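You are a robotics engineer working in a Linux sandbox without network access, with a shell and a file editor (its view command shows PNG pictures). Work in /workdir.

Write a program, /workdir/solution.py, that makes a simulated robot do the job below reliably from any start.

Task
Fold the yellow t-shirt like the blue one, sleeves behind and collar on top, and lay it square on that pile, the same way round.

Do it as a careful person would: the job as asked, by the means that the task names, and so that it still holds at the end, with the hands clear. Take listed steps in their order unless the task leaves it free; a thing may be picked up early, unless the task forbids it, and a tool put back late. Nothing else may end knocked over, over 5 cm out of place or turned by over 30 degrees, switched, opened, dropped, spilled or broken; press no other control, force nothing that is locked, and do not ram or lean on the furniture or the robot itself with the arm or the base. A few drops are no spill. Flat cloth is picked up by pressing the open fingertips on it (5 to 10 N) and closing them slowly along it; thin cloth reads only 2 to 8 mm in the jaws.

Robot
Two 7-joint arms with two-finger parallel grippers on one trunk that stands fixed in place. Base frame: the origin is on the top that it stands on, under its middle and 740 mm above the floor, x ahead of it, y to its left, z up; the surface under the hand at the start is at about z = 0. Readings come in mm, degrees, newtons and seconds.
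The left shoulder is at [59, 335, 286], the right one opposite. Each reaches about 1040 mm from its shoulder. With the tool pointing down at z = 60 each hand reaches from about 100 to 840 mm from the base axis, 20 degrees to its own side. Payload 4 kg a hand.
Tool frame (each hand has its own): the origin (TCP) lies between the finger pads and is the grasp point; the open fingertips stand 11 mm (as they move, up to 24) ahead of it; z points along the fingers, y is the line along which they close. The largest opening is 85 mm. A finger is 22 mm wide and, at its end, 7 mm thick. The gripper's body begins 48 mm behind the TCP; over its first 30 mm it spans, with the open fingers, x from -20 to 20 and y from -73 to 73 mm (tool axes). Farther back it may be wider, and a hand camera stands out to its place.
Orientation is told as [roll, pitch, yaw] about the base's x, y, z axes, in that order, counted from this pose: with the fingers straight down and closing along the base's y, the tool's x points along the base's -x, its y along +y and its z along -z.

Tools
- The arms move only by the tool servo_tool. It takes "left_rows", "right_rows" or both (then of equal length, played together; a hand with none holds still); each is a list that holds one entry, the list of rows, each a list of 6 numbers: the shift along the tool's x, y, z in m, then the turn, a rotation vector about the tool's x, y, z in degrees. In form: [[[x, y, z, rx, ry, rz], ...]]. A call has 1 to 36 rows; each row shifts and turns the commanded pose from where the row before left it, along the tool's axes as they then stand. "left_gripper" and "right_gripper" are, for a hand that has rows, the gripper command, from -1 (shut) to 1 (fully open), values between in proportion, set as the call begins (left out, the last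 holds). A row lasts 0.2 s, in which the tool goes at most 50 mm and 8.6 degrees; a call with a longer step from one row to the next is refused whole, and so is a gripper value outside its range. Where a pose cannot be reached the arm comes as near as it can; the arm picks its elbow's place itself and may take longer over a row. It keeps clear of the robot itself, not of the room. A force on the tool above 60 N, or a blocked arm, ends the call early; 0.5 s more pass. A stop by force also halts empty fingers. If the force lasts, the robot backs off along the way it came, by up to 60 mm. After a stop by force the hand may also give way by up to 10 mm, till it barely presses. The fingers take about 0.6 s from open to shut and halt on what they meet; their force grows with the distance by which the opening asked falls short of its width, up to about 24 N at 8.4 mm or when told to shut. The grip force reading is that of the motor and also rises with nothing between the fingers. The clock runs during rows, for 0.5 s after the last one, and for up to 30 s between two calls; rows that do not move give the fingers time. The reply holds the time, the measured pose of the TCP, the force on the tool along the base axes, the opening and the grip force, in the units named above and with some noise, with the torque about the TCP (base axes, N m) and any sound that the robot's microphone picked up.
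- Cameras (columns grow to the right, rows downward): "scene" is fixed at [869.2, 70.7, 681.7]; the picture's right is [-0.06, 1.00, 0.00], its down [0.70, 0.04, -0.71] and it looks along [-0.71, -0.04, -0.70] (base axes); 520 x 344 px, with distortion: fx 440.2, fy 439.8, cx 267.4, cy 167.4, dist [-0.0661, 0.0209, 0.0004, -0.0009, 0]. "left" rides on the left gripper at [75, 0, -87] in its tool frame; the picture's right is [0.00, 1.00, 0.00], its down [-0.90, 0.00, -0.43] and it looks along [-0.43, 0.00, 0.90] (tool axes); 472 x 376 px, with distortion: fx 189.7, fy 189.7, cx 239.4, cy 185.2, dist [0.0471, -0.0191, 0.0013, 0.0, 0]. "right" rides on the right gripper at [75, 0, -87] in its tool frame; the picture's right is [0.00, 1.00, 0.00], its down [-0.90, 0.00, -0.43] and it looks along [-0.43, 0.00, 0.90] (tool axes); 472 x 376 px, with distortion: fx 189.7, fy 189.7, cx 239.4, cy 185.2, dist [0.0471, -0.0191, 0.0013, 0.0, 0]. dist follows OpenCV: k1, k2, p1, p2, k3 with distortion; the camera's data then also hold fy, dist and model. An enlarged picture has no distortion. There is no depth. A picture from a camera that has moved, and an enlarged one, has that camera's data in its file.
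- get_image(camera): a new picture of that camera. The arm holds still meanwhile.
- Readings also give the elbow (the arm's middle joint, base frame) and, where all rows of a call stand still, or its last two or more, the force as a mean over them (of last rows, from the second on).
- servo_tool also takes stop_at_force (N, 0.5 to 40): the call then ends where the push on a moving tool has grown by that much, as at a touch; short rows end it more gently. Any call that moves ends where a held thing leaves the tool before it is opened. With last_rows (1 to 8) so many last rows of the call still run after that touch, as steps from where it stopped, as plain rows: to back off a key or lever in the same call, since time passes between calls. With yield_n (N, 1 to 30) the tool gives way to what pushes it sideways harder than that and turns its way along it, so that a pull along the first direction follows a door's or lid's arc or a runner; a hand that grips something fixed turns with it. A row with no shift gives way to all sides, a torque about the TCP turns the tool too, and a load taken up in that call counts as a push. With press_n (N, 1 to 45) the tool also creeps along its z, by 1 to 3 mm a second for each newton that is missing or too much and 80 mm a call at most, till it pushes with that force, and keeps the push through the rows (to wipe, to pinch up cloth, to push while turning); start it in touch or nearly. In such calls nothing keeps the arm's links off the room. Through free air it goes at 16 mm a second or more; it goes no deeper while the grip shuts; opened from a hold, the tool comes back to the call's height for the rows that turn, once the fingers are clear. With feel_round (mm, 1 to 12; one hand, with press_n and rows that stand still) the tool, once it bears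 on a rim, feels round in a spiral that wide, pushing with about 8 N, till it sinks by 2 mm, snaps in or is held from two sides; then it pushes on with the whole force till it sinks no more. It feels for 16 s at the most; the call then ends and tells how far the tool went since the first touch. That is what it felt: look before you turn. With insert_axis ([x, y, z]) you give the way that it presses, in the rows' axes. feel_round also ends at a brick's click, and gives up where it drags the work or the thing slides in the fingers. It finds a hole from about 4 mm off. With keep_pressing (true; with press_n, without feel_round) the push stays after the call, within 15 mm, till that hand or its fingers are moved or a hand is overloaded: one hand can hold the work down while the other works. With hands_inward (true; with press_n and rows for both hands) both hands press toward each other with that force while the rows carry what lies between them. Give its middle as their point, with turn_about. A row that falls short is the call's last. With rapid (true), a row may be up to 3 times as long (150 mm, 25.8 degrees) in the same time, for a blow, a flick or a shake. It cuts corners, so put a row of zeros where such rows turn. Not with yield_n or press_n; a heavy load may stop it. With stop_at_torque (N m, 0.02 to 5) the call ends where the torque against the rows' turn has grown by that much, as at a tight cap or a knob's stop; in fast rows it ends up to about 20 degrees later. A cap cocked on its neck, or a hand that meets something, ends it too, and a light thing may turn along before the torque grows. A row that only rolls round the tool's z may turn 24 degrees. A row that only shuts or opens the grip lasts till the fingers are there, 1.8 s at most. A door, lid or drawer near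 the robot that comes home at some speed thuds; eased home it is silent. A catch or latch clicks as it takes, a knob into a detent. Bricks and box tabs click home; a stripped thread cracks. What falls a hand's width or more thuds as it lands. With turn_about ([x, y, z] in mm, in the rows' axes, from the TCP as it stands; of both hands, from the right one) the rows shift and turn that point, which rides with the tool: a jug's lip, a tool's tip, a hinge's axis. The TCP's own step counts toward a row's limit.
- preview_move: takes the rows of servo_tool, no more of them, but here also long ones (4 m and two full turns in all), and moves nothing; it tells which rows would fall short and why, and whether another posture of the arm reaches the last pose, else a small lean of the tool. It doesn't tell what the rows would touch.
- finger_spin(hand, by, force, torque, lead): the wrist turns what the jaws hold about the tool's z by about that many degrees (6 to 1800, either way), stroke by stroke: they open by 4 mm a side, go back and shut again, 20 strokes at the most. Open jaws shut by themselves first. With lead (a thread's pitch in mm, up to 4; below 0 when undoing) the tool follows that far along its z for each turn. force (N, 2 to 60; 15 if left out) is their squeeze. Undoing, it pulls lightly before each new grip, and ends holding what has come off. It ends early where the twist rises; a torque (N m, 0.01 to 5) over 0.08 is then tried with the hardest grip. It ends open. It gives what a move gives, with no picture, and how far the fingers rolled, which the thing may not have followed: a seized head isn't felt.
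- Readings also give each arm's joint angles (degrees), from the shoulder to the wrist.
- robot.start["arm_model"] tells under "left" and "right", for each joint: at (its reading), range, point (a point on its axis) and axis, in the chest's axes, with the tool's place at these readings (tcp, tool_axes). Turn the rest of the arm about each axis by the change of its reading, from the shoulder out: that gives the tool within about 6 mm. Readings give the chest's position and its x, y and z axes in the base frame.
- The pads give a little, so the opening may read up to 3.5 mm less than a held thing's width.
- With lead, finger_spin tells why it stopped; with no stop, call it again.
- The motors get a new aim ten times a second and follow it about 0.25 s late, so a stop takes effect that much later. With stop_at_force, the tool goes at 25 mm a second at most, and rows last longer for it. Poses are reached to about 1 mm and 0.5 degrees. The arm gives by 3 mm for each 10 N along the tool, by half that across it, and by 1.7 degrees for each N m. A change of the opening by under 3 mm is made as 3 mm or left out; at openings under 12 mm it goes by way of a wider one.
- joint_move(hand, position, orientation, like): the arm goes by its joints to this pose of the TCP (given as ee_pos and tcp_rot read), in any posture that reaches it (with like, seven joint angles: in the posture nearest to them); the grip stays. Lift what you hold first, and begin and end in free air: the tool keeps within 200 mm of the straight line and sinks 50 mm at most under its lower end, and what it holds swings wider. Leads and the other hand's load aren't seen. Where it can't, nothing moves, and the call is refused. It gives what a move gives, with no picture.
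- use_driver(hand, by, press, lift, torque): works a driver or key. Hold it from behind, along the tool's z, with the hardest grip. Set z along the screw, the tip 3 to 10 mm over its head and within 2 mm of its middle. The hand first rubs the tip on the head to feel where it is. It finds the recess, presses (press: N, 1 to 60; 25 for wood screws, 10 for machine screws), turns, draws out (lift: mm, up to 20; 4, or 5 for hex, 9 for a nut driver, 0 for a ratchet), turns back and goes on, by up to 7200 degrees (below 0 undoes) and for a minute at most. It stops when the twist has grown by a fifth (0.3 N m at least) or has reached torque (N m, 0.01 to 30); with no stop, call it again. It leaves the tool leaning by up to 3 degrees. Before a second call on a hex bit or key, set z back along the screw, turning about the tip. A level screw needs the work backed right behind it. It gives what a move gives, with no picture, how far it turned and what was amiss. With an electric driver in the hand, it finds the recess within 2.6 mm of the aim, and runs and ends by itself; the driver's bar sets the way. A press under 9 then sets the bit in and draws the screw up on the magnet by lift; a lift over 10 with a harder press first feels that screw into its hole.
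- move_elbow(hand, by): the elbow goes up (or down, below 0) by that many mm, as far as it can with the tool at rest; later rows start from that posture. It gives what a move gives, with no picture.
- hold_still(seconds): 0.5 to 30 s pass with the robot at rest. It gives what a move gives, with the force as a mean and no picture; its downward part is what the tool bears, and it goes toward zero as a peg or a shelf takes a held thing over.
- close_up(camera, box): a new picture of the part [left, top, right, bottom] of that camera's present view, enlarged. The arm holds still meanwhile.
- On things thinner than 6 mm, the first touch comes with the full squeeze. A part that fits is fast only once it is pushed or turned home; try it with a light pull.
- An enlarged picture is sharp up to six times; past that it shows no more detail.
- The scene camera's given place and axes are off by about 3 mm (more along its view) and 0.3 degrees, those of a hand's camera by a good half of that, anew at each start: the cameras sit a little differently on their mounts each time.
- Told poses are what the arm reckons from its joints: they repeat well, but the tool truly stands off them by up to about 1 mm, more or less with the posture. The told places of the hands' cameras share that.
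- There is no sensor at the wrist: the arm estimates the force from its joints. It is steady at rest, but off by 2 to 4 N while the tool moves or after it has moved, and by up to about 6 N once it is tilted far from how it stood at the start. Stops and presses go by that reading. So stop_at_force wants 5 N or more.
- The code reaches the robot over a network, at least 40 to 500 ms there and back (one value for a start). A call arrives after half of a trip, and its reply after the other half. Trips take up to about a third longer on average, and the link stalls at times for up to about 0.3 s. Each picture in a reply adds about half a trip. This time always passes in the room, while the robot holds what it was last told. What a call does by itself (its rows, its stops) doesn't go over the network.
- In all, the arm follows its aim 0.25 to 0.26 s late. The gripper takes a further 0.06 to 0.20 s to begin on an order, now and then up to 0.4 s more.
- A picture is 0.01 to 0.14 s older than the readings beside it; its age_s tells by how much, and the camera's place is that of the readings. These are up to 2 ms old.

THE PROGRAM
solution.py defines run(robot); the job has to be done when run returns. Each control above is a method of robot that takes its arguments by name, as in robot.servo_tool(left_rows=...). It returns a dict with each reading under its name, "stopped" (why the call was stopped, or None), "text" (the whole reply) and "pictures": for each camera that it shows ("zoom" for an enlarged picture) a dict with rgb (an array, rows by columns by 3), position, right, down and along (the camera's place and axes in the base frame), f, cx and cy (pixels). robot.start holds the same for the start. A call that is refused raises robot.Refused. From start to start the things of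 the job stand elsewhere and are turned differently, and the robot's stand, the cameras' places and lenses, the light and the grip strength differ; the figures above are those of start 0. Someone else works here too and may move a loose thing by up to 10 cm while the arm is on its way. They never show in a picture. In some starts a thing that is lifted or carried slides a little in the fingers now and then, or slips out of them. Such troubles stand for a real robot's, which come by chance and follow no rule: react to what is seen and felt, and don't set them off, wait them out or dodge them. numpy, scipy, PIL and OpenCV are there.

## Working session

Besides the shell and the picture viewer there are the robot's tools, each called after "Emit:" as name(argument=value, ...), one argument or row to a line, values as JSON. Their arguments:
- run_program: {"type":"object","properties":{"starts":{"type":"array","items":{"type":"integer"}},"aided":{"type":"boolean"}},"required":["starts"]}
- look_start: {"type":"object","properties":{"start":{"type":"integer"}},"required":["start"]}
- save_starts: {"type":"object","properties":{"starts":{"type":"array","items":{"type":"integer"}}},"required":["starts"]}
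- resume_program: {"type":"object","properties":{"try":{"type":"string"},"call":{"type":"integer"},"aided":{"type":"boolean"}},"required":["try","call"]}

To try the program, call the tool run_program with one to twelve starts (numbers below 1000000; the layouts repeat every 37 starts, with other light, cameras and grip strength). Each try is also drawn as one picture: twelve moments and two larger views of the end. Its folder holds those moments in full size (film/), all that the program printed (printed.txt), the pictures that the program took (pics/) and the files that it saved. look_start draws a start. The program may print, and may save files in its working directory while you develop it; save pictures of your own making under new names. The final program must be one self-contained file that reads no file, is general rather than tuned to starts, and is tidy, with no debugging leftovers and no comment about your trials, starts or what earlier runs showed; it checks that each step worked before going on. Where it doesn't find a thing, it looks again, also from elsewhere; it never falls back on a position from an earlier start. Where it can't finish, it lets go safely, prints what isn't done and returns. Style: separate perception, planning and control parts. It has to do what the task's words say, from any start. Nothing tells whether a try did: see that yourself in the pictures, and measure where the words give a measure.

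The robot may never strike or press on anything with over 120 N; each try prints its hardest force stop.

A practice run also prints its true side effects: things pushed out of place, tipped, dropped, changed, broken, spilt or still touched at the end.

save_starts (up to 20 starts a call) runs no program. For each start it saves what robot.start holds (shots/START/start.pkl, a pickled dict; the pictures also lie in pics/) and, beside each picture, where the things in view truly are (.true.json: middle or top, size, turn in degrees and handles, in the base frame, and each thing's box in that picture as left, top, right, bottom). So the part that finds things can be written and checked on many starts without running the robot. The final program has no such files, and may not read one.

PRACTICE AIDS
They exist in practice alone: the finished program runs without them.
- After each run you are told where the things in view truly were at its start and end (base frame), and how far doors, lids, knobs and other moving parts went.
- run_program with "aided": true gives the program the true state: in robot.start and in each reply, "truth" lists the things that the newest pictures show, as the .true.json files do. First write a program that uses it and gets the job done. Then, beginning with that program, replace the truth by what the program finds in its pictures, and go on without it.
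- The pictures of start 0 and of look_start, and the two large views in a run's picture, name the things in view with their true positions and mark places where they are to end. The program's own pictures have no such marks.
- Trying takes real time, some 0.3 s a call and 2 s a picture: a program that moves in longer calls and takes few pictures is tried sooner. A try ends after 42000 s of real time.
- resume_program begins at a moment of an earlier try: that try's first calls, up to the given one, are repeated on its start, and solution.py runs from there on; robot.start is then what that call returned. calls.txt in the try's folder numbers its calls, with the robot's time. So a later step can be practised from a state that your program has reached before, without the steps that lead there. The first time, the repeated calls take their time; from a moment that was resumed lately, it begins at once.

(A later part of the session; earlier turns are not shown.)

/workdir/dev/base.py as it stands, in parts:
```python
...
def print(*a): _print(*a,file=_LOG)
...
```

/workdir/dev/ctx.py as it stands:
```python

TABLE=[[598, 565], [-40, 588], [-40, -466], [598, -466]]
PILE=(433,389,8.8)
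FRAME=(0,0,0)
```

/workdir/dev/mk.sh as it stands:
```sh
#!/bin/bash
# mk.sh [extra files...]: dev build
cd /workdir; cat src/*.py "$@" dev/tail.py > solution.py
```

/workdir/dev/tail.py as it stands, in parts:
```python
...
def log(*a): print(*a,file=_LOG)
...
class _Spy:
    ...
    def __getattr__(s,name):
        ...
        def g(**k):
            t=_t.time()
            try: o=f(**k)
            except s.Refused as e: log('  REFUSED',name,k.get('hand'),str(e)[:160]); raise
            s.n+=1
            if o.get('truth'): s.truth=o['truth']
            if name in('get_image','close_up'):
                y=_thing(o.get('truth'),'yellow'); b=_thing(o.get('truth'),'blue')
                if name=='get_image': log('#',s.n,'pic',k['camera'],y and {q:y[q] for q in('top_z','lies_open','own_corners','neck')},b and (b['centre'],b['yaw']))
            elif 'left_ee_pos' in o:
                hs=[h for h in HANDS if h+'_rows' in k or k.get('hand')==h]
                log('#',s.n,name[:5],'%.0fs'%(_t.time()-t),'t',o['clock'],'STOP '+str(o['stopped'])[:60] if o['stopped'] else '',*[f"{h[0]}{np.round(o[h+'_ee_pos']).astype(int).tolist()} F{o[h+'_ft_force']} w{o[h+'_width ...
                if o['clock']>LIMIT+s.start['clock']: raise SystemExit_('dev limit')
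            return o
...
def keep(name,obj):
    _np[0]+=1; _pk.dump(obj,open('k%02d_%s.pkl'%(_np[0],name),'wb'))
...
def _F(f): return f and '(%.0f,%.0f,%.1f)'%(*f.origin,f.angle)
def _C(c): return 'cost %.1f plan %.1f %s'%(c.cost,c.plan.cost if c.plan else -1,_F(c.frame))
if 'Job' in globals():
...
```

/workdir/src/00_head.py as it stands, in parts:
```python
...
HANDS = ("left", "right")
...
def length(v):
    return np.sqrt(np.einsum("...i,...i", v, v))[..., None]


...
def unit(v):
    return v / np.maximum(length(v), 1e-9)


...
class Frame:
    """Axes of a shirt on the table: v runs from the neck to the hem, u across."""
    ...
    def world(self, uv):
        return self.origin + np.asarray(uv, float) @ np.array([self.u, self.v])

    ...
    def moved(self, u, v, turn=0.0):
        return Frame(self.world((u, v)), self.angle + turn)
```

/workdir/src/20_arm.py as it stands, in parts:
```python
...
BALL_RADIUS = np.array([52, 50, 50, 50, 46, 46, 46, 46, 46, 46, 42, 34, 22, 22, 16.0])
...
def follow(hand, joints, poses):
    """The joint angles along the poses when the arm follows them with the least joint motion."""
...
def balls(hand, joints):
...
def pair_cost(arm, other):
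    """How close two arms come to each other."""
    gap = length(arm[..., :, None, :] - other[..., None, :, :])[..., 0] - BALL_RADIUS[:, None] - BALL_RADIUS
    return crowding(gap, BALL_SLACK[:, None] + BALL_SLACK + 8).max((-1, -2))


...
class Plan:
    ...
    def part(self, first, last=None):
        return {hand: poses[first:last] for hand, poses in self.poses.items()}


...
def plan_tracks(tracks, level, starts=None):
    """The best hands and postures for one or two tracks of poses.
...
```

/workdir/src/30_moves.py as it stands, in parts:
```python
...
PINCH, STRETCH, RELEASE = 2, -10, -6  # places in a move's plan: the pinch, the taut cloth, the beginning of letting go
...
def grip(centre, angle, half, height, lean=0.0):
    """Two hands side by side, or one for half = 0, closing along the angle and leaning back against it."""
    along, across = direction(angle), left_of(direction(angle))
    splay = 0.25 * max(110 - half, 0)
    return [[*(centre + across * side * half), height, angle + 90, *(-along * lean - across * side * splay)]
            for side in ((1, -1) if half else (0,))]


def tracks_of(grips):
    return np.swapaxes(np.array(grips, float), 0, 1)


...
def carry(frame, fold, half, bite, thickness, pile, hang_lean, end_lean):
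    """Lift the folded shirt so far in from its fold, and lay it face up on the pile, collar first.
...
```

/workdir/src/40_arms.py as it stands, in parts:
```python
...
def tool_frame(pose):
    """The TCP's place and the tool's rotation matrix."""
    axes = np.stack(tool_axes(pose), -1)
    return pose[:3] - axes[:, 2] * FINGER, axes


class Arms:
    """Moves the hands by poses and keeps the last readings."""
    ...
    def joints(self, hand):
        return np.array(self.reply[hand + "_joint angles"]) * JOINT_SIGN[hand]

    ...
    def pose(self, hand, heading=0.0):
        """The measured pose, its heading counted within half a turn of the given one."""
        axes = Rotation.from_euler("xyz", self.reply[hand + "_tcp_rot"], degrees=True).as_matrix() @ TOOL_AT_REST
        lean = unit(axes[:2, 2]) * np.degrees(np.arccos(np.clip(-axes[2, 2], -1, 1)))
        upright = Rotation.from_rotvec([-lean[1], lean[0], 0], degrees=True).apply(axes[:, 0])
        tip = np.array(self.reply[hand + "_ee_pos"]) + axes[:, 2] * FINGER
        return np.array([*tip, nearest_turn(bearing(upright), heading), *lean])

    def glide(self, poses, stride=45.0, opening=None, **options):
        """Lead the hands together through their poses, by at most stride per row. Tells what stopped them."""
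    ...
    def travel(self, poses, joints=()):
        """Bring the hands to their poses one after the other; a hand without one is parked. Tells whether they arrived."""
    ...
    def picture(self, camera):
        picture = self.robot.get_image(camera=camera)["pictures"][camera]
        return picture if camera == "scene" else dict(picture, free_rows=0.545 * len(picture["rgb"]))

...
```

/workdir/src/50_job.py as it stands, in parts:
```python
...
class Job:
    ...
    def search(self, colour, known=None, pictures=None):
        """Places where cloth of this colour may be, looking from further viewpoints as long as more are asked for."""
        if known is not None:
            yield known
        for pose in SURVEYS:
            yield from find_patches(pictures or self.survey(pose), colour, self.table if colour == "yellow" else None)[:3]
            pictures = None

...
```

```bash
cd /workdir && cat dev/hems.py dev/shakes.py dev/sum.py dev/lays.py; for s in 2317 2302 2319; do echo $s; grep -E "==|flaw|MATCH|FOLDED|HEM |STRIP|SHIRT" runs/036_start$s/log.txt | cut -c1-200; done
```

```text
"""hems.py RUNS: hem corners (truth) before and after the carry"""
import sys,re,glob,pickle,numpy as np,cv2
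exec(open('src/00_head.py').read()+open('src/10_see.py').read())
for d in sorted(sum((glob.glob('runs/%s_start*'%a) for a in sys.argv[1:]),[])):
    L=open(d+'/log.txt').read(); F=list(re.finditer(r'SHIRT (k\d+)[^\n]*\n  FOLDED \((.*?)\) \[(.*?)\]',L))
    if len(F)<2: continue
    out=[]
    for m in F[:2]:
        a=[float(x) for x in m[2].split(',')]; fr=Frame(np.array(a[:2]),a[2]); K=pickle.load(open('%s/%s_look.pkl'%(d,m[1]),'rb'))
        y=[t for t in K['truth'] if 'yellow' in t['name']][0]; c=fr.local(np.array(y['own_corners'])[:,:2]); c[:,0]*=1 if K['h']<40 else -1
        o=see_shirt(K['p'],K['c'],K['r'],K['h'],K['table']).outline; _,size,_=see_folded(o,fr)
        out.append((fr.angle,c,size,(abs(fr.local(o))-size/2).max(),np.ptp(fr.local(o),axis=0)))
    T=re.findall(r'servo \S+ t (\S+)',L[F[0].end():F[1].start()])
    print(d[-4:],'turn %4.0f'%nearest_turn(out[1][0]-out[0][0]-180,0),'t %.1f'%(float(T[-2])-float(T[-3])),'hem u',*[o[1][:2,0].round().astype(int) for o in out],'v',out[1][1][:2,1].round().astype(int),'sleeve u',*[o[1][2:,0].round().astype(int) for o in out],'w %.0f>%.0f'%(out[0][2][0],out[1][2][0]),'out %.0f'%out[1][3],'box',out[1][4].round().astype(int))
"""shakes.py OUT COLS CELL RUNDIR:FIRST-LAST ...: looks with the points pinched next"""
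import sys,pickle,glob,re
exec(open('src/00_head.py').read()+open('src/10_see.py').read())
out,cols,cell=sys.argv[1],int(sys.argv[2]),float(sys.argv[3]); tiles=[]
for arg in sys.argv[4:]:
    d,r=arg.split(':'); lo,hi=map(int,r.split('-')); L=open(d+'/log.txt').read()
    for m in re.finditer(r'SHIRT k(\d+)(.*?)(?=SHIRT k|\Z)',L,re.S):
        if not lo<=int(m[1])<=hi or ('== take' not in m[2] and m.end()<len(L)): continue
        k=pickle.load(open('%s/k%s_look.pkl'%(d,m[1]),'rb')); s=see_shirt(k['p'],k['c'],k['r'],k['h'],k['table']); g=Grid(middle(s.outline) if s else k['c'],300,cell)
        rgb,seen=g.sample(k['p'],k['h']); im=np.ascontiguousarray((np.clip(rgb*(230/np.percentile(rgb[seen],98)),0,255)*(.4+.6*seen[...,None])).astype('u1')[...,::-1])
        t=re.search(r'== take cost \S+ (.*)',m[2])
        for p in (eval(t[1]).values() if t else []): cv2.circle(im,tuple(np.round((np.array(p[:2])-g.corner)/cell).astype(int).tolist()),5,(255,0,0),2)
        y=[t for t in k['truth'] or [] if 'yellow' in t['name']]
        for i,p in enumerate(y[0]['own_corners']+[y[0]['neck']] if y else []): cv2.circle(im,tuple(np.round((np.array(p[:2])-g.corner)/cell).astype(int).tolist()),3,[(0,0,255),(0,160,0),(255,255,255)][i//2],-1)
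        w=re.findall(r' w(\S+) g(\d+)',m[2]); w=[x for x in w if float(x[0])<22]
        im=np.ascontiguousarray(im[::-1]); cv2.putText(im,d[-4:]+' k'+m[1]+' '+' '.join(x[0] for x in w[:2]),(2,14),0,.5,(255,255,255)); tiles.append(im)
while len(tiles)%cols: tiles.append(tiles[0]*0)
cv2.imwrite(out,np.vstack([np.hstack(tiles[i:i+cols]) for i in range(0,len(tiles),cols)]))
"""sum.py RUN_PREFIX: short summary per start, and montage of the last two looks"""
import sys,re,glob,pickle,numpy as np,cv2
exec(open('src/00_head.py').read()+open('src/10_see.py').read())
tiles=[]
for d in sorted(glob.glob('runs/%s_start*'%sys.argv[1])):
    L=open(d+'/log.txt').read(); s=d.split('start')[1]
    steps=''.join({'SPREAD':'S','HEMLAY':'H','PULL':'P','SIDE':'s','STRIP':'h','FOLDED':'F','MOVED':'m'}[m] for m in re.findall(r'^(?:==| ) (SPREAD|HEMLAY|PULL|SIDE|STRIP|FOLDED|MOVED)',L,re.M)).replace('ssss','ss')
    F=re.findall(r'FOLDED \([^,]*,[^,]*,([^)]*)\) \[(.*?)\] flaw (\S+) rel \[(.*?)\]',L); P=re.findall(r'PILE \(.*,(.*)\)',L)
    print(s,'L%d'%(int(s)%37),steps,'flaws',' '.join(re.findall(r'^  flaw (\S+)',L,re.M)[-3:]),'|',*['%s f%s'%('x'.join(z.replace('.','').split()),f) for a,z,f,r in F[-2:]],F and '('+','.join(F[-1][3].split())+') %.1f'%((float(F[-1][0])-float(P[-1] if P[-1] else 0)+180)%360-180),re.findall(r'END real (\d+)',L))
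    ks=sorted(glob.glob(d+'/k*_look.pkl')); on=[k for k in ks if pickle.load(open(k,'rb'))['h']>40]
    if on:
        k=pickle.load(open(on[-1],'rb')); B=[t for t in k['truth'] or [] if 'blue' in t['name']]
        p=re.findall(r'PILE \((.*),(.*),(.*)\)',L)[-1]; Pf=Frame(np.array(p[:2],float),float(p[2]))
        g=Grid((0,0),1,1); u,v=np.meshgrid(np.arange(-150,150,1.),np.arange(-160,160,1.)); g.points=Pf.world(np.stack([u,v],-1))
        rgb,_=g.sample(k['p'],57); im=np.ascontiguousarray(np.clip(rgb*215/np.percentile(rgb,98),0,255).astype('u1')[...,::-1])
        cv2.rectangle(im,(150-94,160-118),(150+94,160+110),(255,0,0),1); cv2.putText(im,s,(2,14),0,.5,(255,255,255)); tiles.append(im)
if tiles:
    n=min(len(tiles),6)
    while len(tiles)%n: tiles.append(tiles[0]*0)
    cv2.imwrite('tmp/a.png',np.vstack([np.hstack(tiles[i:i+n]) for i in range(0,len(tiles),n)]))
"""lays.py RUNS: every flat lay with face flag and the look after it"""
import sys,re,glob,pickle,numpy as np,cv2
exec(open('src/00_head.py').read()+open('src/10_see.py').read())
tiles=[]
for d in sorted(sum((glob.glob('runs/%s_start*'%a) for a in sys.argv[1:]),[])):
    L=open(d+'/log.txt').read()
    for m in re.finditer(r'== HEMLAY \S+ up (\w+) cost \S+ plan \S+ \((.*?)\) rest None(.*?)SHIRT (k\d+)[^\n]*\n  MATCH \((.*?)\) (\S+) (\S+)',L,re.S):
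        if '==' in m[3].replace('== take',''): continue
        a=[float(x) for x in m[5].split(',')]; fr=Frame(np.array(a[:2]),a[2]); K=pickle.load(open('%s/%s_look.pkl'%(d,m[4]),'rb'))
        g=Grid((0,0),1,1); uu,vv=np.meshgrid(np.arange(-260,260,2.),np.arange(-30,470,2.)); g.points=fr.world(np.stack([uu,vv],-1)); rgb,_=g.sample(K['p'],3)
        im=np.ascontiguousarray(np.clip(rgb*215/np.percentile(rgb,98),0,255).astype('u1')[...,::-1]); cv2.putText(im,d[-4:]+' '+m[1]+' '+m[7],(2,14),0,.5,(255,255,255)); tiles.append((m[1],im))
tiles=[t for _,t in sorted(tiles,key=lambda e:e[0])]
n=min(len(tiles),7)
while len(tiles)%n: tiles.append(tiles[0]*0)
cv2.imwrite('tmp/a.png',np.vstack([np.hstack(tiles[i:i+n]) for i in range(0,len(tiles),n)]))
2317
  SHIRT k01 (29830, True, 220, 0)
  HEM None
== SPREAD [[361.0, 65.0], [525.0, -68.0]] cost 0.5 plan 0.5 (413,-125,95.0) 180 1s
== take cost 0.5 {'left': [361, 65, 0, -39, 1, -1], 'right': [525, -68, 0, -39, -1, 1]}
  SHIRT k02 (69859, True, 533, 0)
  HEM [[222.0, -47.0], [522.0, -105.0]]
== SPREAD [[565.0, 140.0], [248.0, 136.0]] cost 0.5 plan 0.5 (413,-125,95.0) 360 1s
== take cost 0.5 {'right': [565, 140, 0, 181, 0, 0], 'left': [247, 136, 0, 1, -2, 0]}
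  SHIRT k03 (88742, True, 632, 24)
  HEM None
== SPREAD [[381.0, -135.0], [602.0, -53.0]] cost 0.5 plan 0.2 (413,-125,95.0) 180 1s
== take cost 0.2 {'right': [381, -135, 0, 20, 0, 0], 'left': [602, -53, 0, 20, 0, 0]}
  SHIRT k04 (100517, True, 0, 177)
  HEM [[546.0, 160.0], [247.0, 162.0]]
== HEMLAY 1s up False cost 0.2 plan 0.9 (620,-43,175.0) rest None roll 376
== take cost 0.9 {'left': [540, 156, 0, 0, 0, 0], 'right': [253, 158, 0, 0, 0, 0]}
  SHIRT k05 (128598, True, 0, 380)
  MATCH (592,-14,178.4) 15.3 92.1 [238. 102.]
  flaw 2.60
  HEM [[175.0, 136.0], [166.0, -160.0]]
== HEMLAY 1s up False cost 0.1 plan 0.7 (620,-43,175.0) rest None roll 376
== take cost 0.7 {'left': [179, 134, 1, -92, 0, 8], 'right': [170, -161, 2, 88, 0, -14]}
  SHIRT k06 (133481, True, 0, 119)
  MATCH (614,-34,175.9) 8.9 81.8 [238. 102.]
  flaw 1.65
  HEM [[196.0, 149.0], [171.0, -160.0]]
== SPREAD [[523.0, 191.0], [439.0, -174.0]] cost 0.5 plan 0.2 (413,-125,95.0) 360 1s
== take cost 0.2 {'left': [523, 191, 0, -103, 0, 0], 'right': [439, -174, 0, -103, 0, 0]}
  SHIRT k07 (106247, True, 0, 46)
  HEM [[297.0, -147.0], [603.0, -110.0]]
== HEMLAY 1s up False cost 0.4 plan 1.3 (620,-43,175.0) rest None roll 376
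== take cost 1.3 {'left': [302, -143, 0, 7, 0, 0], 'right': [603, -106, 3, 187, 18, 2]}
  SHIRT k08 (145361, True, 0, 1315)
  MATCH (621,-18,177.3) 6.6 30.5 [238. 102.]
  flaw 0.52
  MATCH (621,-17,177.5) 6.7 30.3 [238. 102.]
  flaw 0.52
== take cost 0.6 {'right': [469, -218, 0, -3, 0, 0], 'left': [186, -151, 0, -183, 0, 0]}
  SHIRT k09 (105154, True, 0, 1769)
  MATCH (616,-19,178.7) 7.1 16.7 [ 3. 17.]
  flaw 0.60
== take cost 0.7 {'left': [502, 183, 0, -181, 0, 0], 'right': [205, 131, 0, 179, 0, 0]}
  SHIRT k10 (68735, True, 0, 0)
  MATCH (612,-19,176.7) 6.9 15.9 [-17.  16.]
  flaw 0.58
  STRIP [  0.  65. 435.   0.]
== take cost 1.0 {'left': [187, 68, 1, 87, 0, -3], 'right': [180, -59, 1, -93, 0, 3]}
  SHIRT k11 (34792, True, 0, 0)
  FOLDED (489,-14,176.2) [167. 218.] flaw 0.70 rel [  1.6 122.5]
== take cost 2.6 {'left': [403, 47, 3, 86, -1, -12], 'right': [396, -64, 3, -94, 1, 12]}
2302
  SHIRT k01 (29827, True, 231, 0)
  HEM None
== SPREAD [[234.0, -51.0], [412.0, -166.0]] cost 1.7 plan 1.0 (317,-137,95.0) 180 1s
== take cost 1.0 {'left': [228, -47, 3, -33, -14, 9], 'right': [412, -166, 0, -33, -1, 1]}
  SHIRT k02 (88755, True, 0, 3819)
  HEM [[165.0, -132.0], [466.0, -57.0]]
== HEMLAY 1s up False cost 3.1 plan 2.0 (275,-326,85.0) rest None roll 305
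== take cost 2.0 {'left': [170, -127, 0, 14, 0, 0], 'right': [460, -55, 0, 194, 0, 0]}
  SHIRT k03 (129252, True, 0, 0)
  MATCH (306,-341,87.0) 13.6 65.1 [238. 102.]
  flaw 1.02
  HEM [[473.0, 84.0], [166.0, 99.0]]
== HEMLAY 1s up False cost 0.2 plan 0.8 (275,-326,85.0) rest None roll 375
== take cost 0.8 {'right': [467, 80, 0, -3, 0, 0], 'left': [170, 95, 1, -3, -4, 0]}
  SHIRT k04 (132422, True, 0, 0)
  MATCH (291,-334,86.4) 13.5 69.7 [238. 102.]
  flaw 1.29
  HEM [[463.0, 96.0], [155.0, 114.0]]
== SPREAD [[470.0, -272.0], [135.0, -167.0]] cost 0.5 plan 0.8 (317,113,265.0) 360 1s
== take cost 0.8 {'right': [470, -272, 0, -17, 0, 0], 'left': [128, -165, 3, -17, -17, 5]}
  SHIRT k05 (105131, True, 0, 475)
  HEM [[396.0, 133.0], [97.0, 115.0]]
== HEMLAY 1s up False cost 0.5 plan 1.4 (275,-326,85.0) rest None roll 376
== take cost 1.4 {'right': [390, 129, 0, 3, 0, 0], 'left': [97, 111, 4, 3, -24, -1]}
  SHIRT k06 (134594, True, 0, 0)
  MATCH (305,-323,87.4) 10.8 64.2 [238. 102.]
  flaw 1.00
  MATCH (307,-323,87.9) 10.2 62.0 [238. 102.]
  flaw 0.97
== take cost 1.6 {'right': [146, -243, 5, 88, -1, -30], 'left': [172, 113, 1, -92, 0, 6]}
  SHIRT k07 (102983, True, 0, 0)
  MATCH (295,-322,87.4) 7.7 44.6 [-180.  123.]
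  flaw 0.77
== take cost 1.1 {'right': [484, -247, 0, 87, 0, 0], 'left': [453, 87, 0, -93, 0, 0]}
  SHIRT k08 (71921, True, 0, 0)
  MATCH (301,-307,87.4) 4.4 19.4 [17. 19.]
  flaw 0.69
  STRIP [  1.  68. 435.   0.]
== take cost 2.3 {'right': [381, 119, 5, -3, -28, 1], 'left': [248, 125, 1, -3, -8, 0]}
  SHIRT k09 (38085, True, 0, 0)
  FOLDED (309,-175,89.0) [180. 218.] flaw 0.39 rel [ -1.9 132.1]
== take cost 1.0 {'left': [374, -86, 3, -1, -10, 0], 'right': [248, -84, 3, -1, 10, 0]}
  SHIRT k10 (42948, True, 720, 0)
  FOLDED (321,284,356.5) [192. 231.] flaw 0.43 rel [-0.8 -3. ]
2319
  SHIRT k01 (30471, True, 299, 0)
  HEM None
== SPREAD [[238.0, 147.0], [409.0, 19.0]] cost 0.1 plan 0.4 (365,-161,95.0) 180 1s
== take cost 0.4 {'left': [237, 148, 1, -37, -3, 2], 'right': [409, 19, 0, -37, -1, 0]}
  SHIRT k02 (87253, True, 0, 0)
  HEM [[184.0, -104.0], [480.0, -119.0]]
== HEMLAY 1s up False cost 0.3 plan 1.1 (297,271,285.0) rest None roll 375
== take cost 1.1 {'left': [191, -100, 0, -3, 0, 0], 'right': [481, -115, 3, -3, 18, -1]}
  SHIRT k03 (141193, True, 0, 0)
  MATCH (279,277,285.7) 9.8 53.6 [-238.  102.]
  flaw 0.84
  MATCH (277,276,286.0) 9.8 54.9 [-238.  102.]
  flaw 0.86
== take cost 0.8 {'left': [474, 259, 0, -74, 0, 0], 'right': [538, -93, 0, 106, 0, 0]}
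  SHIRT k04 (108378, True, 0, 0)
  MATCH (290,276,285.8) 6.6 49.2 [-238.  102.]
  flaw 0.65
== take cost 0.6 {'left': [140, 167, 3, -74, -4, 15], 'right': [270, -174, 1, 106, 1, -4]}
  SHIRT k05 (72322, True, 0, 0)
  MATCH (281,267,286.9) 4.2 16.6 [-94.  22.]
  flaw 0.59
  STRIP [  0.  69. 437.   0.]
== take cost 1.7 {'right': [337, -166, 1, 197, -7, -2], 'left': [467, -126, 2, 17, -10, -3]}
  SHIRT k06 (36329, True, 0, 0)
  FOLDED (321,150,283.6) [171. 223.] flaw 0.55 rel [  4.6 123.8]
== take cost 1.5 {'left': [287, 46, 3, 14, 11, 3], 'right': [399, 73, 3, 14, -11, -3]}
  SHIRT k07 (40318, True, 738, 0)
  FOLDED (411,447,25.1) [176. 235.] flaw 1.54 rel [-1.5  1.7]
  SHIRT k08 (51486, True, 990, 0)
  HEM None
== PULL [349.0, 378.0] cost 0.8 plan 0.0 (297,271,285.0)
== take cost 0.0 {'left': [349, 378, 39, -41, 0, 0]}
  SHIRT k09 (55922, True, 474, 0)
  HEM None
== SPREAD [[366.0, 246.0], [429.0, -167.0]] cost 0.0 plan 0.2 (365,-161,95.0) 180 1s
== take cost 0.2 {'left': [366, 246, 0, -81, 0, 0], 'right': [429, -167, 0, 99, 0, 0]}
  SHIRT k10 (59396, True, 567, 0)
  HEM None
== SPREAD [[404.0, -83.0], [129.0, 99.0]] cost 0.1 plan 0.3 (365,-161,95.0) 180 1s
== take cost 0.3 {'left': [404, -83, 0, -214, 0, 0], 'right': [129, 99, 0, -34, 0, 0]}
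  SHIRT k11 (112634, True, 0, 0)
  HEM [[525.0, -134.0], [520.0, 156.0]]
== HEMLAY 1s up False cost 0.1 plan 0.4 (297,271,285.0) rest None roll 376
== take cost 0.4 {'right': [521, -128, 0, 91, 0, 0], 'left': [517, 150, 0, 91, 0, 0]}
  SHIRT k12 (118923, True, 0, 0)
  MATCH (315,258,284.7) 24.8 89.7 [238. 102.]
  flaw 2.18
  HEM [[264.0, -179.0], [567.0, -113.0]]
== HEMLAY 1s up False cost 0.0 plan 0.3 (297,271,285.0) rest None roll 376
== take cost 0.3 {'right': [267, -174, 1, 12, -4, -1], 'left': [561, -111, 0, 12, 0, 0]}
  SHIRT k13 (116223, True, 0, 0)
  MATCH (312,258,283.8) 23.0 108.1 [-238.  102.]
  flaw 2.84
  HEM [[255.0, -175.0], [557.0, -110.0]]
== SPREAD [[230.0, 95.0], [465.0, 179.0]] cost 0.0 plan 0.2 (365,-161,95.0) 360 1s
== take cost 0.2 {'right': [230, 95, 0, 20, 0, 0], 'left': [465, 179, 0, 20, 0, 0]}
```

```bash
cd /workdir && python3 dev/shakes.py tmp/a.png 7 2.4 runs/036_start2317:1-7 runs/036_start2302:1-7 runs/036_start2319:8-14 && python3 dev/hems.py 036 035
```

```text
2258 turn   -9 t 7.3 hem u [ 14 -27] [ 55 -44] v [-69 -70] sleeve u [-38 -39] [-30 -36] w 186>191 out 6 box [203 228]
2259 turn   14 t 8.4 hem u [ -1 -47] [ 13 -32] v [-76 -83] sleeve u [ 47 -14] [ 46 -27] w 181>183 out 6 box [194 230]
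2268 turn  -96 t 1.0 hem u [ 13 -41] [ 21 -34] v [-58 -70] sleeve u [-2  7] [3 4] w 185>178 out 7 box [188 227]
2269 turn   56 t 7.2 hem u [  6 -23] [ 24 -40] v [-55 -67] sleeve u [ 32 -34] [ 38 -37] w 173>183 out 5 box [191 233]
2270 turn    9 t 6.9 hem u [ 12 -48] [ 20 -53] v [-86 -82] sleeve u [ 19 -30] [ 17 -40] w 189>194 out 6 box [202 229]
2271 turn  -16 t 6.1 hem u [  8 -24] [ 35 -25] v [-73 -73] sleeve u [32 -7] [ 32 -17] w 172>164 out 6 box [175 225]
2272 turn    5 t 6.8 hem u [ 20 -50] [ 26 -61] v [-83 -61] sleeve u [ 49 -50] [ 40 -45] w 177>192 out 6 box [204 236]
2276 turn  -60 t 7.5 hem u [ 21 -12] [ 34 -49] v [-62 -80] sleeve u [40  6] [33 -6] w 180>177 out 5 box [185 232]
2279 turn  -89 t 0.7 hem u [ 10 -41] [ 47 -48] v [-70 -62] sleeve u [-10  -2] [-17   2] w 179>189 out 13 box [210 239]
2285 turn   96 t 1.6 hem u [ -4 -20] [114 -46] v [-44 -56] sleeve u [-13  -4] [ 0 41] w 181>212 out 16 box [231 237]
2289 turn   35 t 7.2 hem u [ 15 -37] [ 72 -66] v [-55 -27] sleeve u [21 -8] [  7 -22] w 187>194 out 5 box [201 250]
2291 turn   90 t 1.2 hem u [  8 -37] [ 58 -57] v [-63 -60] sleeve u [-27   6] [-28   1] w 183>190 out 12 box [207 245]
2297 turn   75 t 1.2 hem u [-13 -38] [ 23 -41] v [-71 -76] sleeve u [-14   5] [-14   0] w 177>177 out 6 box [189 231]
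2300 turn  102 t 1.2 hem u [ -4 -20] [ 33 -35] v [-64 -72] sleeve u [-3 28] [-2 26] w 186>185 out 8 box [198 235]Traceback (most recent call last):
  File "/workdir/dev/hems.py", line 14, in <module>
    print(d[-4:],'turn %4.0f'%nearest_turn(out[1][0]-out[0][0]-180,0),'t %.1f'%(float(T[-2])-float(T[-3])),'hem u',*[o[1][:2,0].round().astype(int) for o in out],'v',out[1][1][:2,1].round().astype(int),'sleeve u',*[o[1][2:,0].round().astype(int) for o in out],'w %.0f>%.0f'%(out[0][2][0],out[1][2][0]),'out %.0f'%out[1][3],'box',out[1][4].round().astype(int))
                                                                                                   ~^^^^
IndexError: list index out of range
```

View /workdir/tmp/a.png

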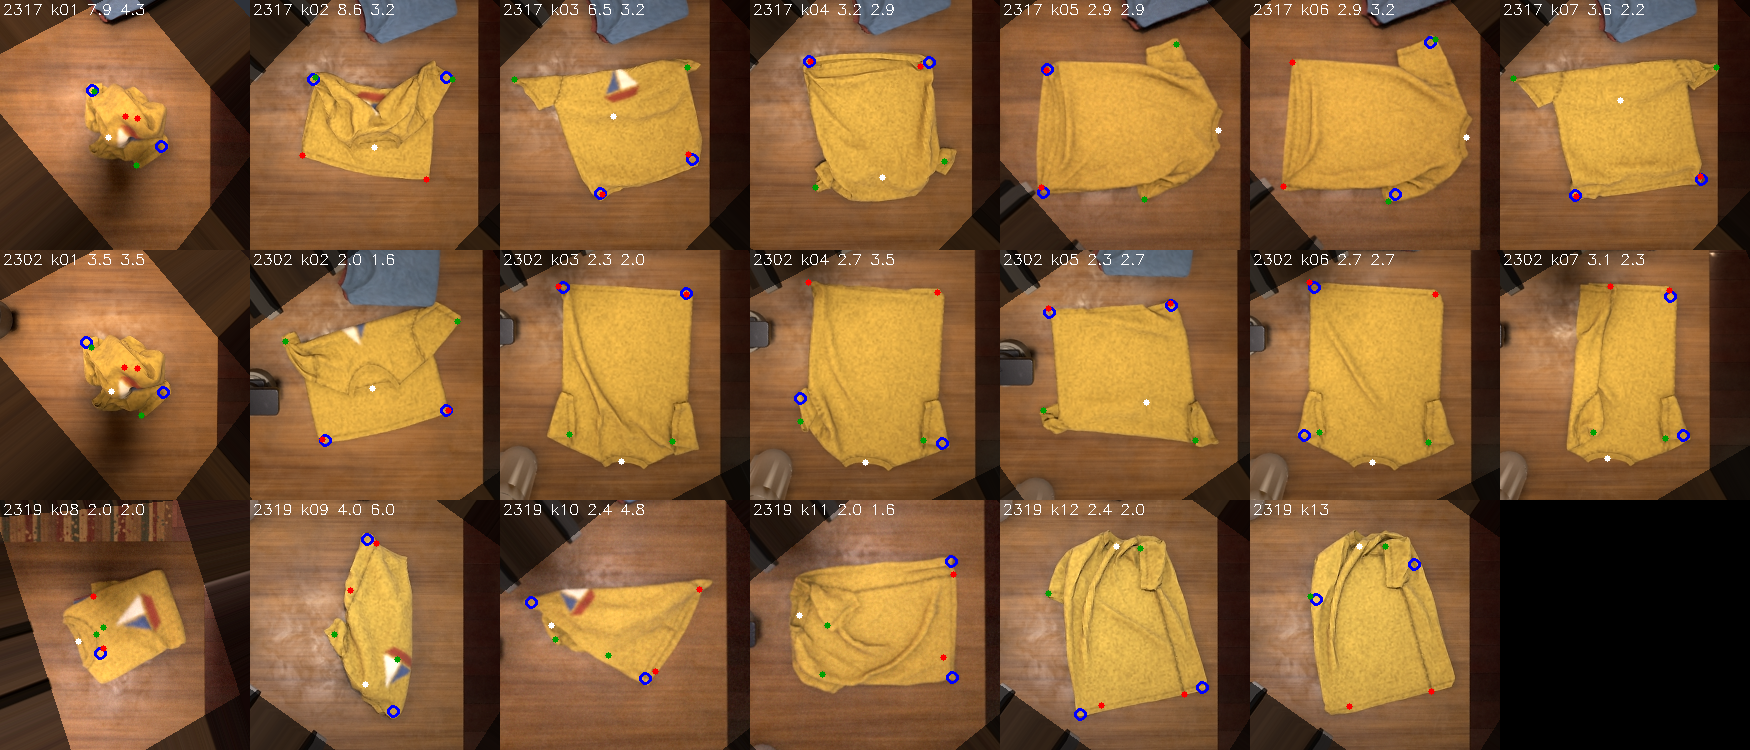

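```bash
cd /workdir && ls runs/036_start2301 | head -30; head -c 900 runs/036_start2301/calls.txt; echo; grep -h "other arm" runs/0{2,3}*/log.txt | cut -c1-250 | head -30; ls runs/036_start2301/pics | head -5; cat runs/036_start2301/pics/$(ls runs/036_start2301/pics | grep json | head -1) | head -c 700
```

```text
calls.txt
film
film.png
k01_look.pkl
k02_look.pkl
k03_look.pkl
k04_look.pkl
k05_look.pkl
k06_look.pkl
k07_look.pkl
k08_look.pkl
k09_look.pkl
k10_look.pkl
k11_look.pkl
k12_look.pkl
log.txt
pics
printed.txt
solution.py
1 10.0 s joint_move
2 15.9 s joint_move
3 16.0 s get_image
4 16.2 s get_image
5 16.4 s get_image
6 19.6 s joint_move
7 24.1 s joint_move
8 24.2 s get_image
9 24.4 s close_up
10 33.8 s joint_move
11 37.8 s joint_move
12 37.9 s get_image
13 38.0 s close_up
14 42.0 s joint_move
15 50.4 s joint_move
16 50.5 s get_image
17 50.7 s get_image
18 52.0 s servo_tool
19 53.0 s servo_tool
20 59.4 s servo_tool
21 64.2 s servo_tool
22 68.6 s servo_tool
23 71.4 s servo_tool
24 74.1 s servo_tool
25 79.1 s joint_move
26 81.5 s joint_move
27 81.6 s get_image
28 81.7 s close_up
29 87.2 s joint_move
30 90.8 s joint_move
31 90.9 s get_image
32 91.1 s get_image
33 93.0 s servo_tool
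34 94.2 s servo_tool
35 96.6 s servo_tool
36 105.3 s servo_tool
37 107.1 s servo_tool
38 109.3 s servo_tool
39 115.0 s joint_move
40 121.0 s joint_move
41 121.1 s get_image
42 121.2 s close_up
43 126.0 s joint_move
44 128.3 s joint_
# 90 servo 12s t 240.1  l[327, -172, 69] F[1.2, 0.3, -2.0] w48.8 g0 r[226, -257, 56] F[1.5, -0.6, 0.3] w48.5 g0 row 2 (row 2: the arm would meet the other arm; short by 13.0 mm and 0.0 degrees)
# 104 servo 13s t 285.9  l[330, -178, 85] F[0.1, 0.0, -1.5] w60.9 g0 r[230, -262, 57] F[1.8, -0.8, 0.7] w60.4 g0 row 2 (row 2: the arm would meet the other arm; short by 29.0 mm and 0.0 degrees)
# 118 servo 12s t 330.9  l[328, -174, 69] F[0.2, 0.4, -0.9] w54.7 g0 r[228, -259, 56] F[1.4, -0.5, 1.0] w54.4 g0 row 2 (row 2: the arm would meet the other arm; short by 13.0 mm and 0.0 degrees)
# 132 servo 7s t 375.9  l[331, -177, 70] F[0.0, 1.5, -1.2] w60.9 g0 r[230, -262, 56] F[0.8, -0.3, 0.4] w60.4 g0 row 2 (row 2: the arm would meet the other arm; short by 13.0 mm and 0.0 degrees)
000_left.json
000_left.png
000_right.json
000_right.png
000_scene.json
{"position": [384.9, -7.0, 459.1], "right": [0.0018, 1.0, -0.0001], "down": [0.9025, -0.0016, 0.4307], "along": [0.4307, -0.0009, -0.9025], "f": 189.7, "cx": 239.4, "cy": 185.2, "fy": 189.7, "dist": [0.0471, -0.0191, 0.0013, 0.0, 0], "model": "radial", "age_s": 0.033}
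```

```bash
cd /workdir && cat > dev/probe.py <<'EOF'
LIMIT=5000
def run(robot):
    arms=Arms(robot); rng=np.random.default_rng(int(abs(robot.start['left_ee_pos'][0])))
    out=[]
    cases=[(Frame(np.array([333.,-282]),129.9).moved(0,-107),Frame(np.array([521.,9]),325.))]
    while len(cases)<22:
        c=np.array([rng.uniform(220,560),rng.uniform(-300,300)]); a=rng.uniform(0,360)
        cases.append((Frame(c,a).moved(0,-200),None))
    for fr,pile in cases:
        g=grip(fr.world((0,195)),fr.angle+180,66,150)
        tr=tracks_of([g,g]); tr[:,1,2]-=10
        plan=plan_tracks(tr,np.array([True,True]))
        if plan.cost>7 or not arms.travel({h:p[0] for h,p in plan.poses.items()},plan.joints): log('skip',plan.cost); continue
        for h in HANDS:
            o=HANDS[h=='left']; d=np.r_[unit(arms.aim[o][:2]-arms.aim[h][:2]),0]
            pl,ax=tool_frame(arms.aim[h]); row=[*(ax.T@d*0.003).tolist(),0,0,0]
            r=robot.preview_move(**{h+'_rows':[[row]*30]})
            import re
            m=re.search(r'row (\d+)',r['text']); n=int(m[1]) if m else 31
            js=follow(h,arms.joints(h),np.array([arms.aim[h]+np.r_[d*3*k,0,0,0] for k in range(1,n+1)]))[-1]
            A,B=balls(h,js),balls(o,arms.joints(o)); gap=length(A[:,None]-B)[...,0]-BALL_RADIUS[:,None]-BALL_RADIUS
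            i=np.unravel_index(gap.argmin(),gap.shape)
            log('PROBE',h,'plan %.1f'%plan.cost,'free',3*n,'gap %.0f'%gap.min(),i[0],i[1],'pc %.1f'%pair_cost(A,B),r['text'][:110].replace('\n',' '))
            out.append({h:js,o:arms.joints(o),'n':n,'text':r['text']})
    keep('probe',out)
EOF
dev/mk.sh dev/probe.py
```

```text
(no output)
```

Emit:
run_program(
  starts=[2301,2302],
  aided=true,
)

```text
start 2301: the program ran to its end; ended at 227 s after 84 calls; force stops 0; side effects: none; picture: runs/037_start2301/film.png
truly, at the start (base frame, mm): yellow t-shirt middle [288.0, -134.0, 31.0], its own corners (two of the hem, then the upper outer ends) [[309.0, -159.0, 2.0], [305.0, -129.0, 1.0], [336.0, -40.0, 1.0], [201.0, -194.0, 2.0]], the middle of its top edge [242.0, -109.0, 2.0], 21% lying open; folded blue t-shirt middle [518.0, 11.0, 31.0], turned 54.0 degrees; folded red t-shirt middle [509.0, 21.0, 10.0], turned 51.0 degrees
truly, at the end (base frame, mm): yellow t-shirt middle [288.0, -134.0, 31.0], its own corners (two of the hem, then the upper outer ends) [[309.0, -159.0, 2.0], [305.0, -129.0, 1.0], [336.0, -40.0, 1.0], [201.0, -194.0, 2.0]], the middle of its top edge [242.0, -109.0, 2.0], 21% lying open; folded blue t-shirt middle [518.0, 11.0, 31.0], turned 54.0 degrees; folded red t-shirt middle [509.0, 21.0, 10.0], turned 51.0 degrees

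start 2302: the program ran to its end; ended at 251 s after 90 calls; force stops 0; side effects: none; picture: runs/037_start2302/film.png
truly, at the start (base frame, mm): yellow t-shirt middle [321.0, -125.0, 31.0], its own corners (two of the hem, then the upper outer ends) [[349.0, -110.0, 2.0], [320.0, -108.0, 1.0], [239.0, -58.0, 1.0], [360.0, -223.0, 2.0]], the middle of its top edge [287.0, -165.0, 2.0], 21% lying open; folded blue t-shirt middle [318.0, 286.0, 31.0], turned 85.0 degrees
truly, at the end (base frame, mm): yellow t-shirt middle [321.0, -125.0, 31.0], its own corners (two of the hem, then the upper outer ends) [[349.0, -110.0, 2.0], [320.0, -108.0, 1.0], [239.0, -58.0, 1.0], [360.0, -223.0, 2.0]], the middle of its top edge [287.0, -165.0, 2.0], 21% lying open; folded blue t-shirt middle [318.0, 286.0, 31.0], turned 85.0 degrees; folded red t-shirt middle [308.0, 299.0, 10.0], turned 83.0 degrees
```

```bash
cd /workdir && grep -h PROBE runs/037_start230*/log.txt | grep -v "free 93" | awk '{print $2,$4,$6,$8,$9,$10,$12}' | paste - - - - ; grep -h PROBE runs/037_start2301/log.txt | head -4 | cut -c1-220; grep -h PROBE runs/037_start230*/log.txt | grep -v "other arm" | cut -c1-200 | head
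```

```text
right 0.5 84 -20 10 10 29.5	right 0.7 69 22 10 10 0.0	right 0.5 87 -23 10 10 35.1	right 1.6 78 -3 10 10 7.0
right 0.6 57 -17 7 6 16.0			
PROBE left plan 0.5 free 93 gap -28 10 10 pc 44.5 every row is in reach
PROBE right plan 0.5 free 84 gap -20 10 10 pc 29.5 right hand would fall short: row 28, 29, 30 (row 28: the arm would meet the other arm; short by 3.0 mm and 0.0
PROBE left plan 0.6 free 93 gap -54 10 11 pc 110.4 every row is in reach
PROBE right plan 0.6 free 93 gap -54 11 10 pc 109.9 every row is in reach
PROBE left plan 0.5 free 93 gap -28 10 10 pc 44.5 every row is in reach
PROBE left plan 0.6 free 93 gap -54 10 11 pc 110.4 every row is in reach
PROBE right plan 0.6 free 93 gap -54 11 10 pc 109.9 every row is in reach
PROBE left plan 0.6 free 93 gap -54 11 10 pc 111.5 every row is in reach
PROBE right plan 0.6 free 93 gap -55 10 11 pc 114.6 every row is in reach
PROBE left plan 0.6 free 93 gap -54 11 10 pc 109.6 every row is in reach
PROBE right plan 0.6 free 93 gap -54 10 11 pc 111.3 every row is in reach
PROBE left plan 0.7 free 93 gap -20 10 10 pc 30.1 every row is in reach
PROBE right plan 0.7 free 69 gap 22 10 10 pc 0.0 right hand would fall short: row 23, 27 (row 23: joint 4 at its end (1 is at the shoulder); short by 4.0 mm an
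PROBE left plan 0.6 free 93 gap -55 11 10 pc 112.9 every row is in reach
```

```bash
cd /workdir && cat dev/res.py dev/mkres.py | head -60; sed -n 80,92p runs/036_start2301/calls.txt | paste - - - -; grep -n "# 8[4-9] \|# 9[01] " runs/036_start2301/log.txt | cut -c1-200; ls runs/036_start2301/film
```

```text
def job_at(robot, table, pile):
    arms=Arms(robot); job=Job(arms); job.table=np.array(table,float)
    Workplace.find_folding_frames=lambda s:[]
    job.workplace=Workplace(job.table,Frame(np.array(pile[:2],float),pile[2])); job.hands=Hands(arms,job.workplace)
    return job
def hang_state(job,tag,cam='scene',save=False):
    a=job.arms; p=a.robot.get_image(camera=cam); y=_thing(p.get('truth'),'yellow')
    if save: cv2.imwrite('x_%s.png'%tag,p['pictures'][cam]['rgb'][...,::-1])
    l,r=(a.pose(h)[:3] for h in HANDS); F=Frame((l+r)[:2]/2,bearing((l-r)[:2])-90)
    if y: print(tag,'t %.1f'%p.get('clock',0),'h %.0f'%l[2],[[*F.local(np.array(c[:2])).round().astype(int).tolist(),int(c[2])] for c in y['own_corners'][:2]+[y['neck']]])
def on_pile_report(job,pile):
    job.place=pile.origin; s=job.look_at_shirt(190,57); F,size,flaw=see_folded(s.outline,pile); y=_thing(SPY.truth,'yellow')
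    print('size',size.round(),'flaw %.2f'%flaw,'rel',pile.local(F.origin).round(),'%.1f'%((F.angle-pile.angle+180)%360-180),'top',y['top_z'],[[*pile.local(np.array(c[:2])).round().astype(int).tolist(),int(c[2])] for c in y['own_corners'][:2]+[y['neck']]])
"""mkres.py RUNDIR CALL: writes dev/ctx.py with what the program knew at that call"""
import sys,re
L=open(sys.argv[1]+'/log.txt').read(); m=[m for m in re.finditer(r'^# (\d+) ',L,re.M) if int(m[1])>int(sys.argv[2])]
L=L[:m[0].start()] if m else L
open('dev/ctx.py','w').write('\nTABLE=%s\nPILE=(%s)\nFRAME=(%s)\n'%(re.findall(r'TABLE (.*)',L)[-1],re.findall(r'PILE \((.*)\)',L)[-1],(re.findall(r'MATCH \((.*?)\)',L) or ['0,0,0'])[-1]))
80 212.8 s get_image	81 213.0 s close_up	82 216.8 s joint_move	83 219.3 s joint_move
84 219.4 s get_image	85 219.6 s close_up	86 226.7 s joint_move	87 234.0 s joint_move
88 234.1 s get_image	89 234.3 s get_image	90 240.1 s servo_tool	91 241.6 s servo_tool
92 247.0 s joint_move			
108:# 84 pic right {'top_z': 37.0, 'lies_open': 0.25, 'own_corners': [[377.0, -358.0, 3.0], [418.0, -332.0, 9.0], [338.0, -287.0, 25.0], [370.0, -269.0, 16.0]], 'neck': [392.0, -361.0, 2.0]} None
113:# 86 joint 6s t 226.7  l[330, -170, 195] F[0.2, 0.4, -1.1] w27.5 g0
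114:# 87 joint 7s t 234.0  r[229, -255, 194] F[1.2, -0.4, 0.7] w27.5 g0
115:# 88 pic left {'top_z': 37.0, 'lies_open': 0.25, 'own_corners': [[377.0, -358.0, 3.0], [418.0, -332.0, 9.0], [338.0, -287.0, 25.0], [370.0, -269.0, 16.0]], 'neck': [392.0, -361.0, 2.0]} ([518.0, 1
116:# 89 pic right {'top_z': 37.0, 'lies_open': 0.25, 'own_corners': [[377.0, -358.0, 3.0], [418.0, -332.0, 9.0], [338.0, -287.0, 25.0], [370.0, -269.0, 16.0]], 'neck': [392.0, -361.0, 2.0]} ([518.0, 
117:# 90 servo 12s t 240.1  l[327, -172, 69] F[1.2, 0.3, -2.0] w48.8 g0 r[226, -257, 56] F[1.5, -0.6, 0.3] w48.5 g0 row 2 (row 2: the arm would meet the other arm; short by 13.0 mm and 0.0 degrees)
118:# 91 servo 18s t 241.6  l[330, -170, 195] F[2.4, 1.2, -1.9] w48.8 g0 r[228, -255, 196] F[1.9, -0.3, -0.3] w48.5 g0
00_0s.png
01_24s.png
02_50s.png
03_81s.png
04_105s.png
05_138s.png
06_166s.png
07_213s.png
08_258s.png
09_325s.png
10_395s.png
11_487s.png
```

```bash
cd /workdir && cat > dev/probe.py <<'EOF'
def run(robot):
    arms=Arms(robot)
    def show(tag):
        A,B=(balls(h,arms.joints(h)) for h in HANDS); gap=length(A[:,None]-B)[...,0]-BALL_RADIUS[:,None]-BALL_RADIUS
        o=np.argsort(gap,None)[:4]
        print(tag,[arms.joints(h).round().tolist() for h in HANDS],[(int(i//15),int(i%15),int(gap.flat[i])) for i in o],[arms.reply[h+'_elbow'] for h in HANDS],A[3].round(),B[3].round())
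    show('hover')
    fr=Frame(np.array([333.,-282]),129.9).moved(0,-107); m=carry(fr,214,65.5,19,4.2,Frame(np.array([521.,9]),325.),0,45); p=m.plan()
    print(p.cost,[p.joints[h].round().tolist() for h in HANDS])
    for h in HANDS: arms.aim[h]=arms.pose(h,p.poses[h][0,3])
    print(arms.glide(p.part(1,PINCH),70,48),arms.reply['text'][-300:]); show('low')
    cv2.imwrite('x.png',arms.picture('scene')['rgb'][...,::-1])
    print(arms.glide(p.part(1,PINCH),70,48)); show('again')
EOF
dev/mk.sh dev/probe.py
```

```text
(no output)
```

Emit:
resume_program(
  try="runs/036_start2301",
  call=89,
  aided=true,
)

```text
start 2301: the program ran to its end; ended at 242 s after 3 calls; force stops 0; side effects: child tee is still touched; picture: runs/038_start2301/film.png
truly, at the start (base frame, mm): yellow t-shirt middle [288.0, -134.0, 31.0], its own corners (two of the hem, then the upper outer ends) [[309.0, -159.0, 2.0], [305.0, -129.0, 1.0], [336.0, -40.0, 1.0], [201.0, -194.0, 2.0]], the middle of its top edge [242.0, -109.0, 2.0], 21% lying open; folded blue t-shirt middle [518.0, 11.0, 31.0], turned 54.0 degrees; folded red t-shirt middle [509.0, 21.0, 10.0], turned 51.0 degrees
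truly, at the end (base frame, mm): yellow t-shirt middle [326.0, -274.0, 13.0], its own corners (two of the hem, then the upper outer ends) [[377.0, -358.0, 3.0], [418.0, -332.0, 9.0], [338.0, -287.0, 25.0], [370.0, -269.0, 16.0]], the middle of its top edge [392.0, -361.0, 2.0], 25% lying open; folded blue t-shirt middle [518.0, 11.0, 31.0], turned 54.0 degrees; folded red t-shirt middle [509.0, 21.0, 10.0], turned 51.0 degrees
hover [[-56.0, 39.0, 0.0, 72.0, -12.0, 68.0, -91.0], [-72.0, -23.0, 74.0, 132.0, 20.0, 62.0, 129.0]] [(9, 9, 57), (10, 10, 61), (8, 8, 63), (10, 9, 66)] [[215.0, 113.8, 612.1], [-0.8, -170.2, 670.0]] [209. 116. 613.] [   9. -178.  673.]
3.6045616822135775 [[-56.0, 40.0, -0.0, 71.0, -12.0, 69.0, -91.0], [-69.0, -23.0, 74.0, 133.0, 21.0, 62.0, 132.0]]
fell short 7.6, 13.8, 139.2, -5.1, 30.4, -161.4]
right_elbow: [215.0, -208.9, 658.0]
left joints allow a turn about the tool's z of: [120.0, -110.0]
right joints allow a turn about the tool's z of: [30.0, -210.0]
chest position: [-0.2, 0.1, 285.9]
chest axes: [[1.0, 0.0, 0.0], [0.0, 1.0, 0.0], [0.0, 0.0, 1.0]]
low [[-56.0, 48.0, -0.0, 80.0, -14.0, 52.0, -87.0], [40.0, 28.0, -14.0, 139.0, 5.0, 30.0, 161.0]] [(7, 7, 19), (8, 7, 21), (9, 8, 25), (8, 8, 27)] [[240.0, 74.1, 568.1], [215.0, -208.9, 658.0]] [234.  76. 568.] [ 210. -211.  659.]
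None
again [[-56.0, 49.0, -1.0, 80.0, -14.0, 50.0, -87.0], [39.0, 28.0, -14.0, 139.0, 5.0, 30.0, 161.0]] [(7, 7, 20), (8, 8, 28), (8, 7, 28), (9, 8, 32)] [[244.9, 70.0, 560.1], [216.9, -209.1, 656.9]] [240.  72. 561.] [ 212. -211.  658.]
```

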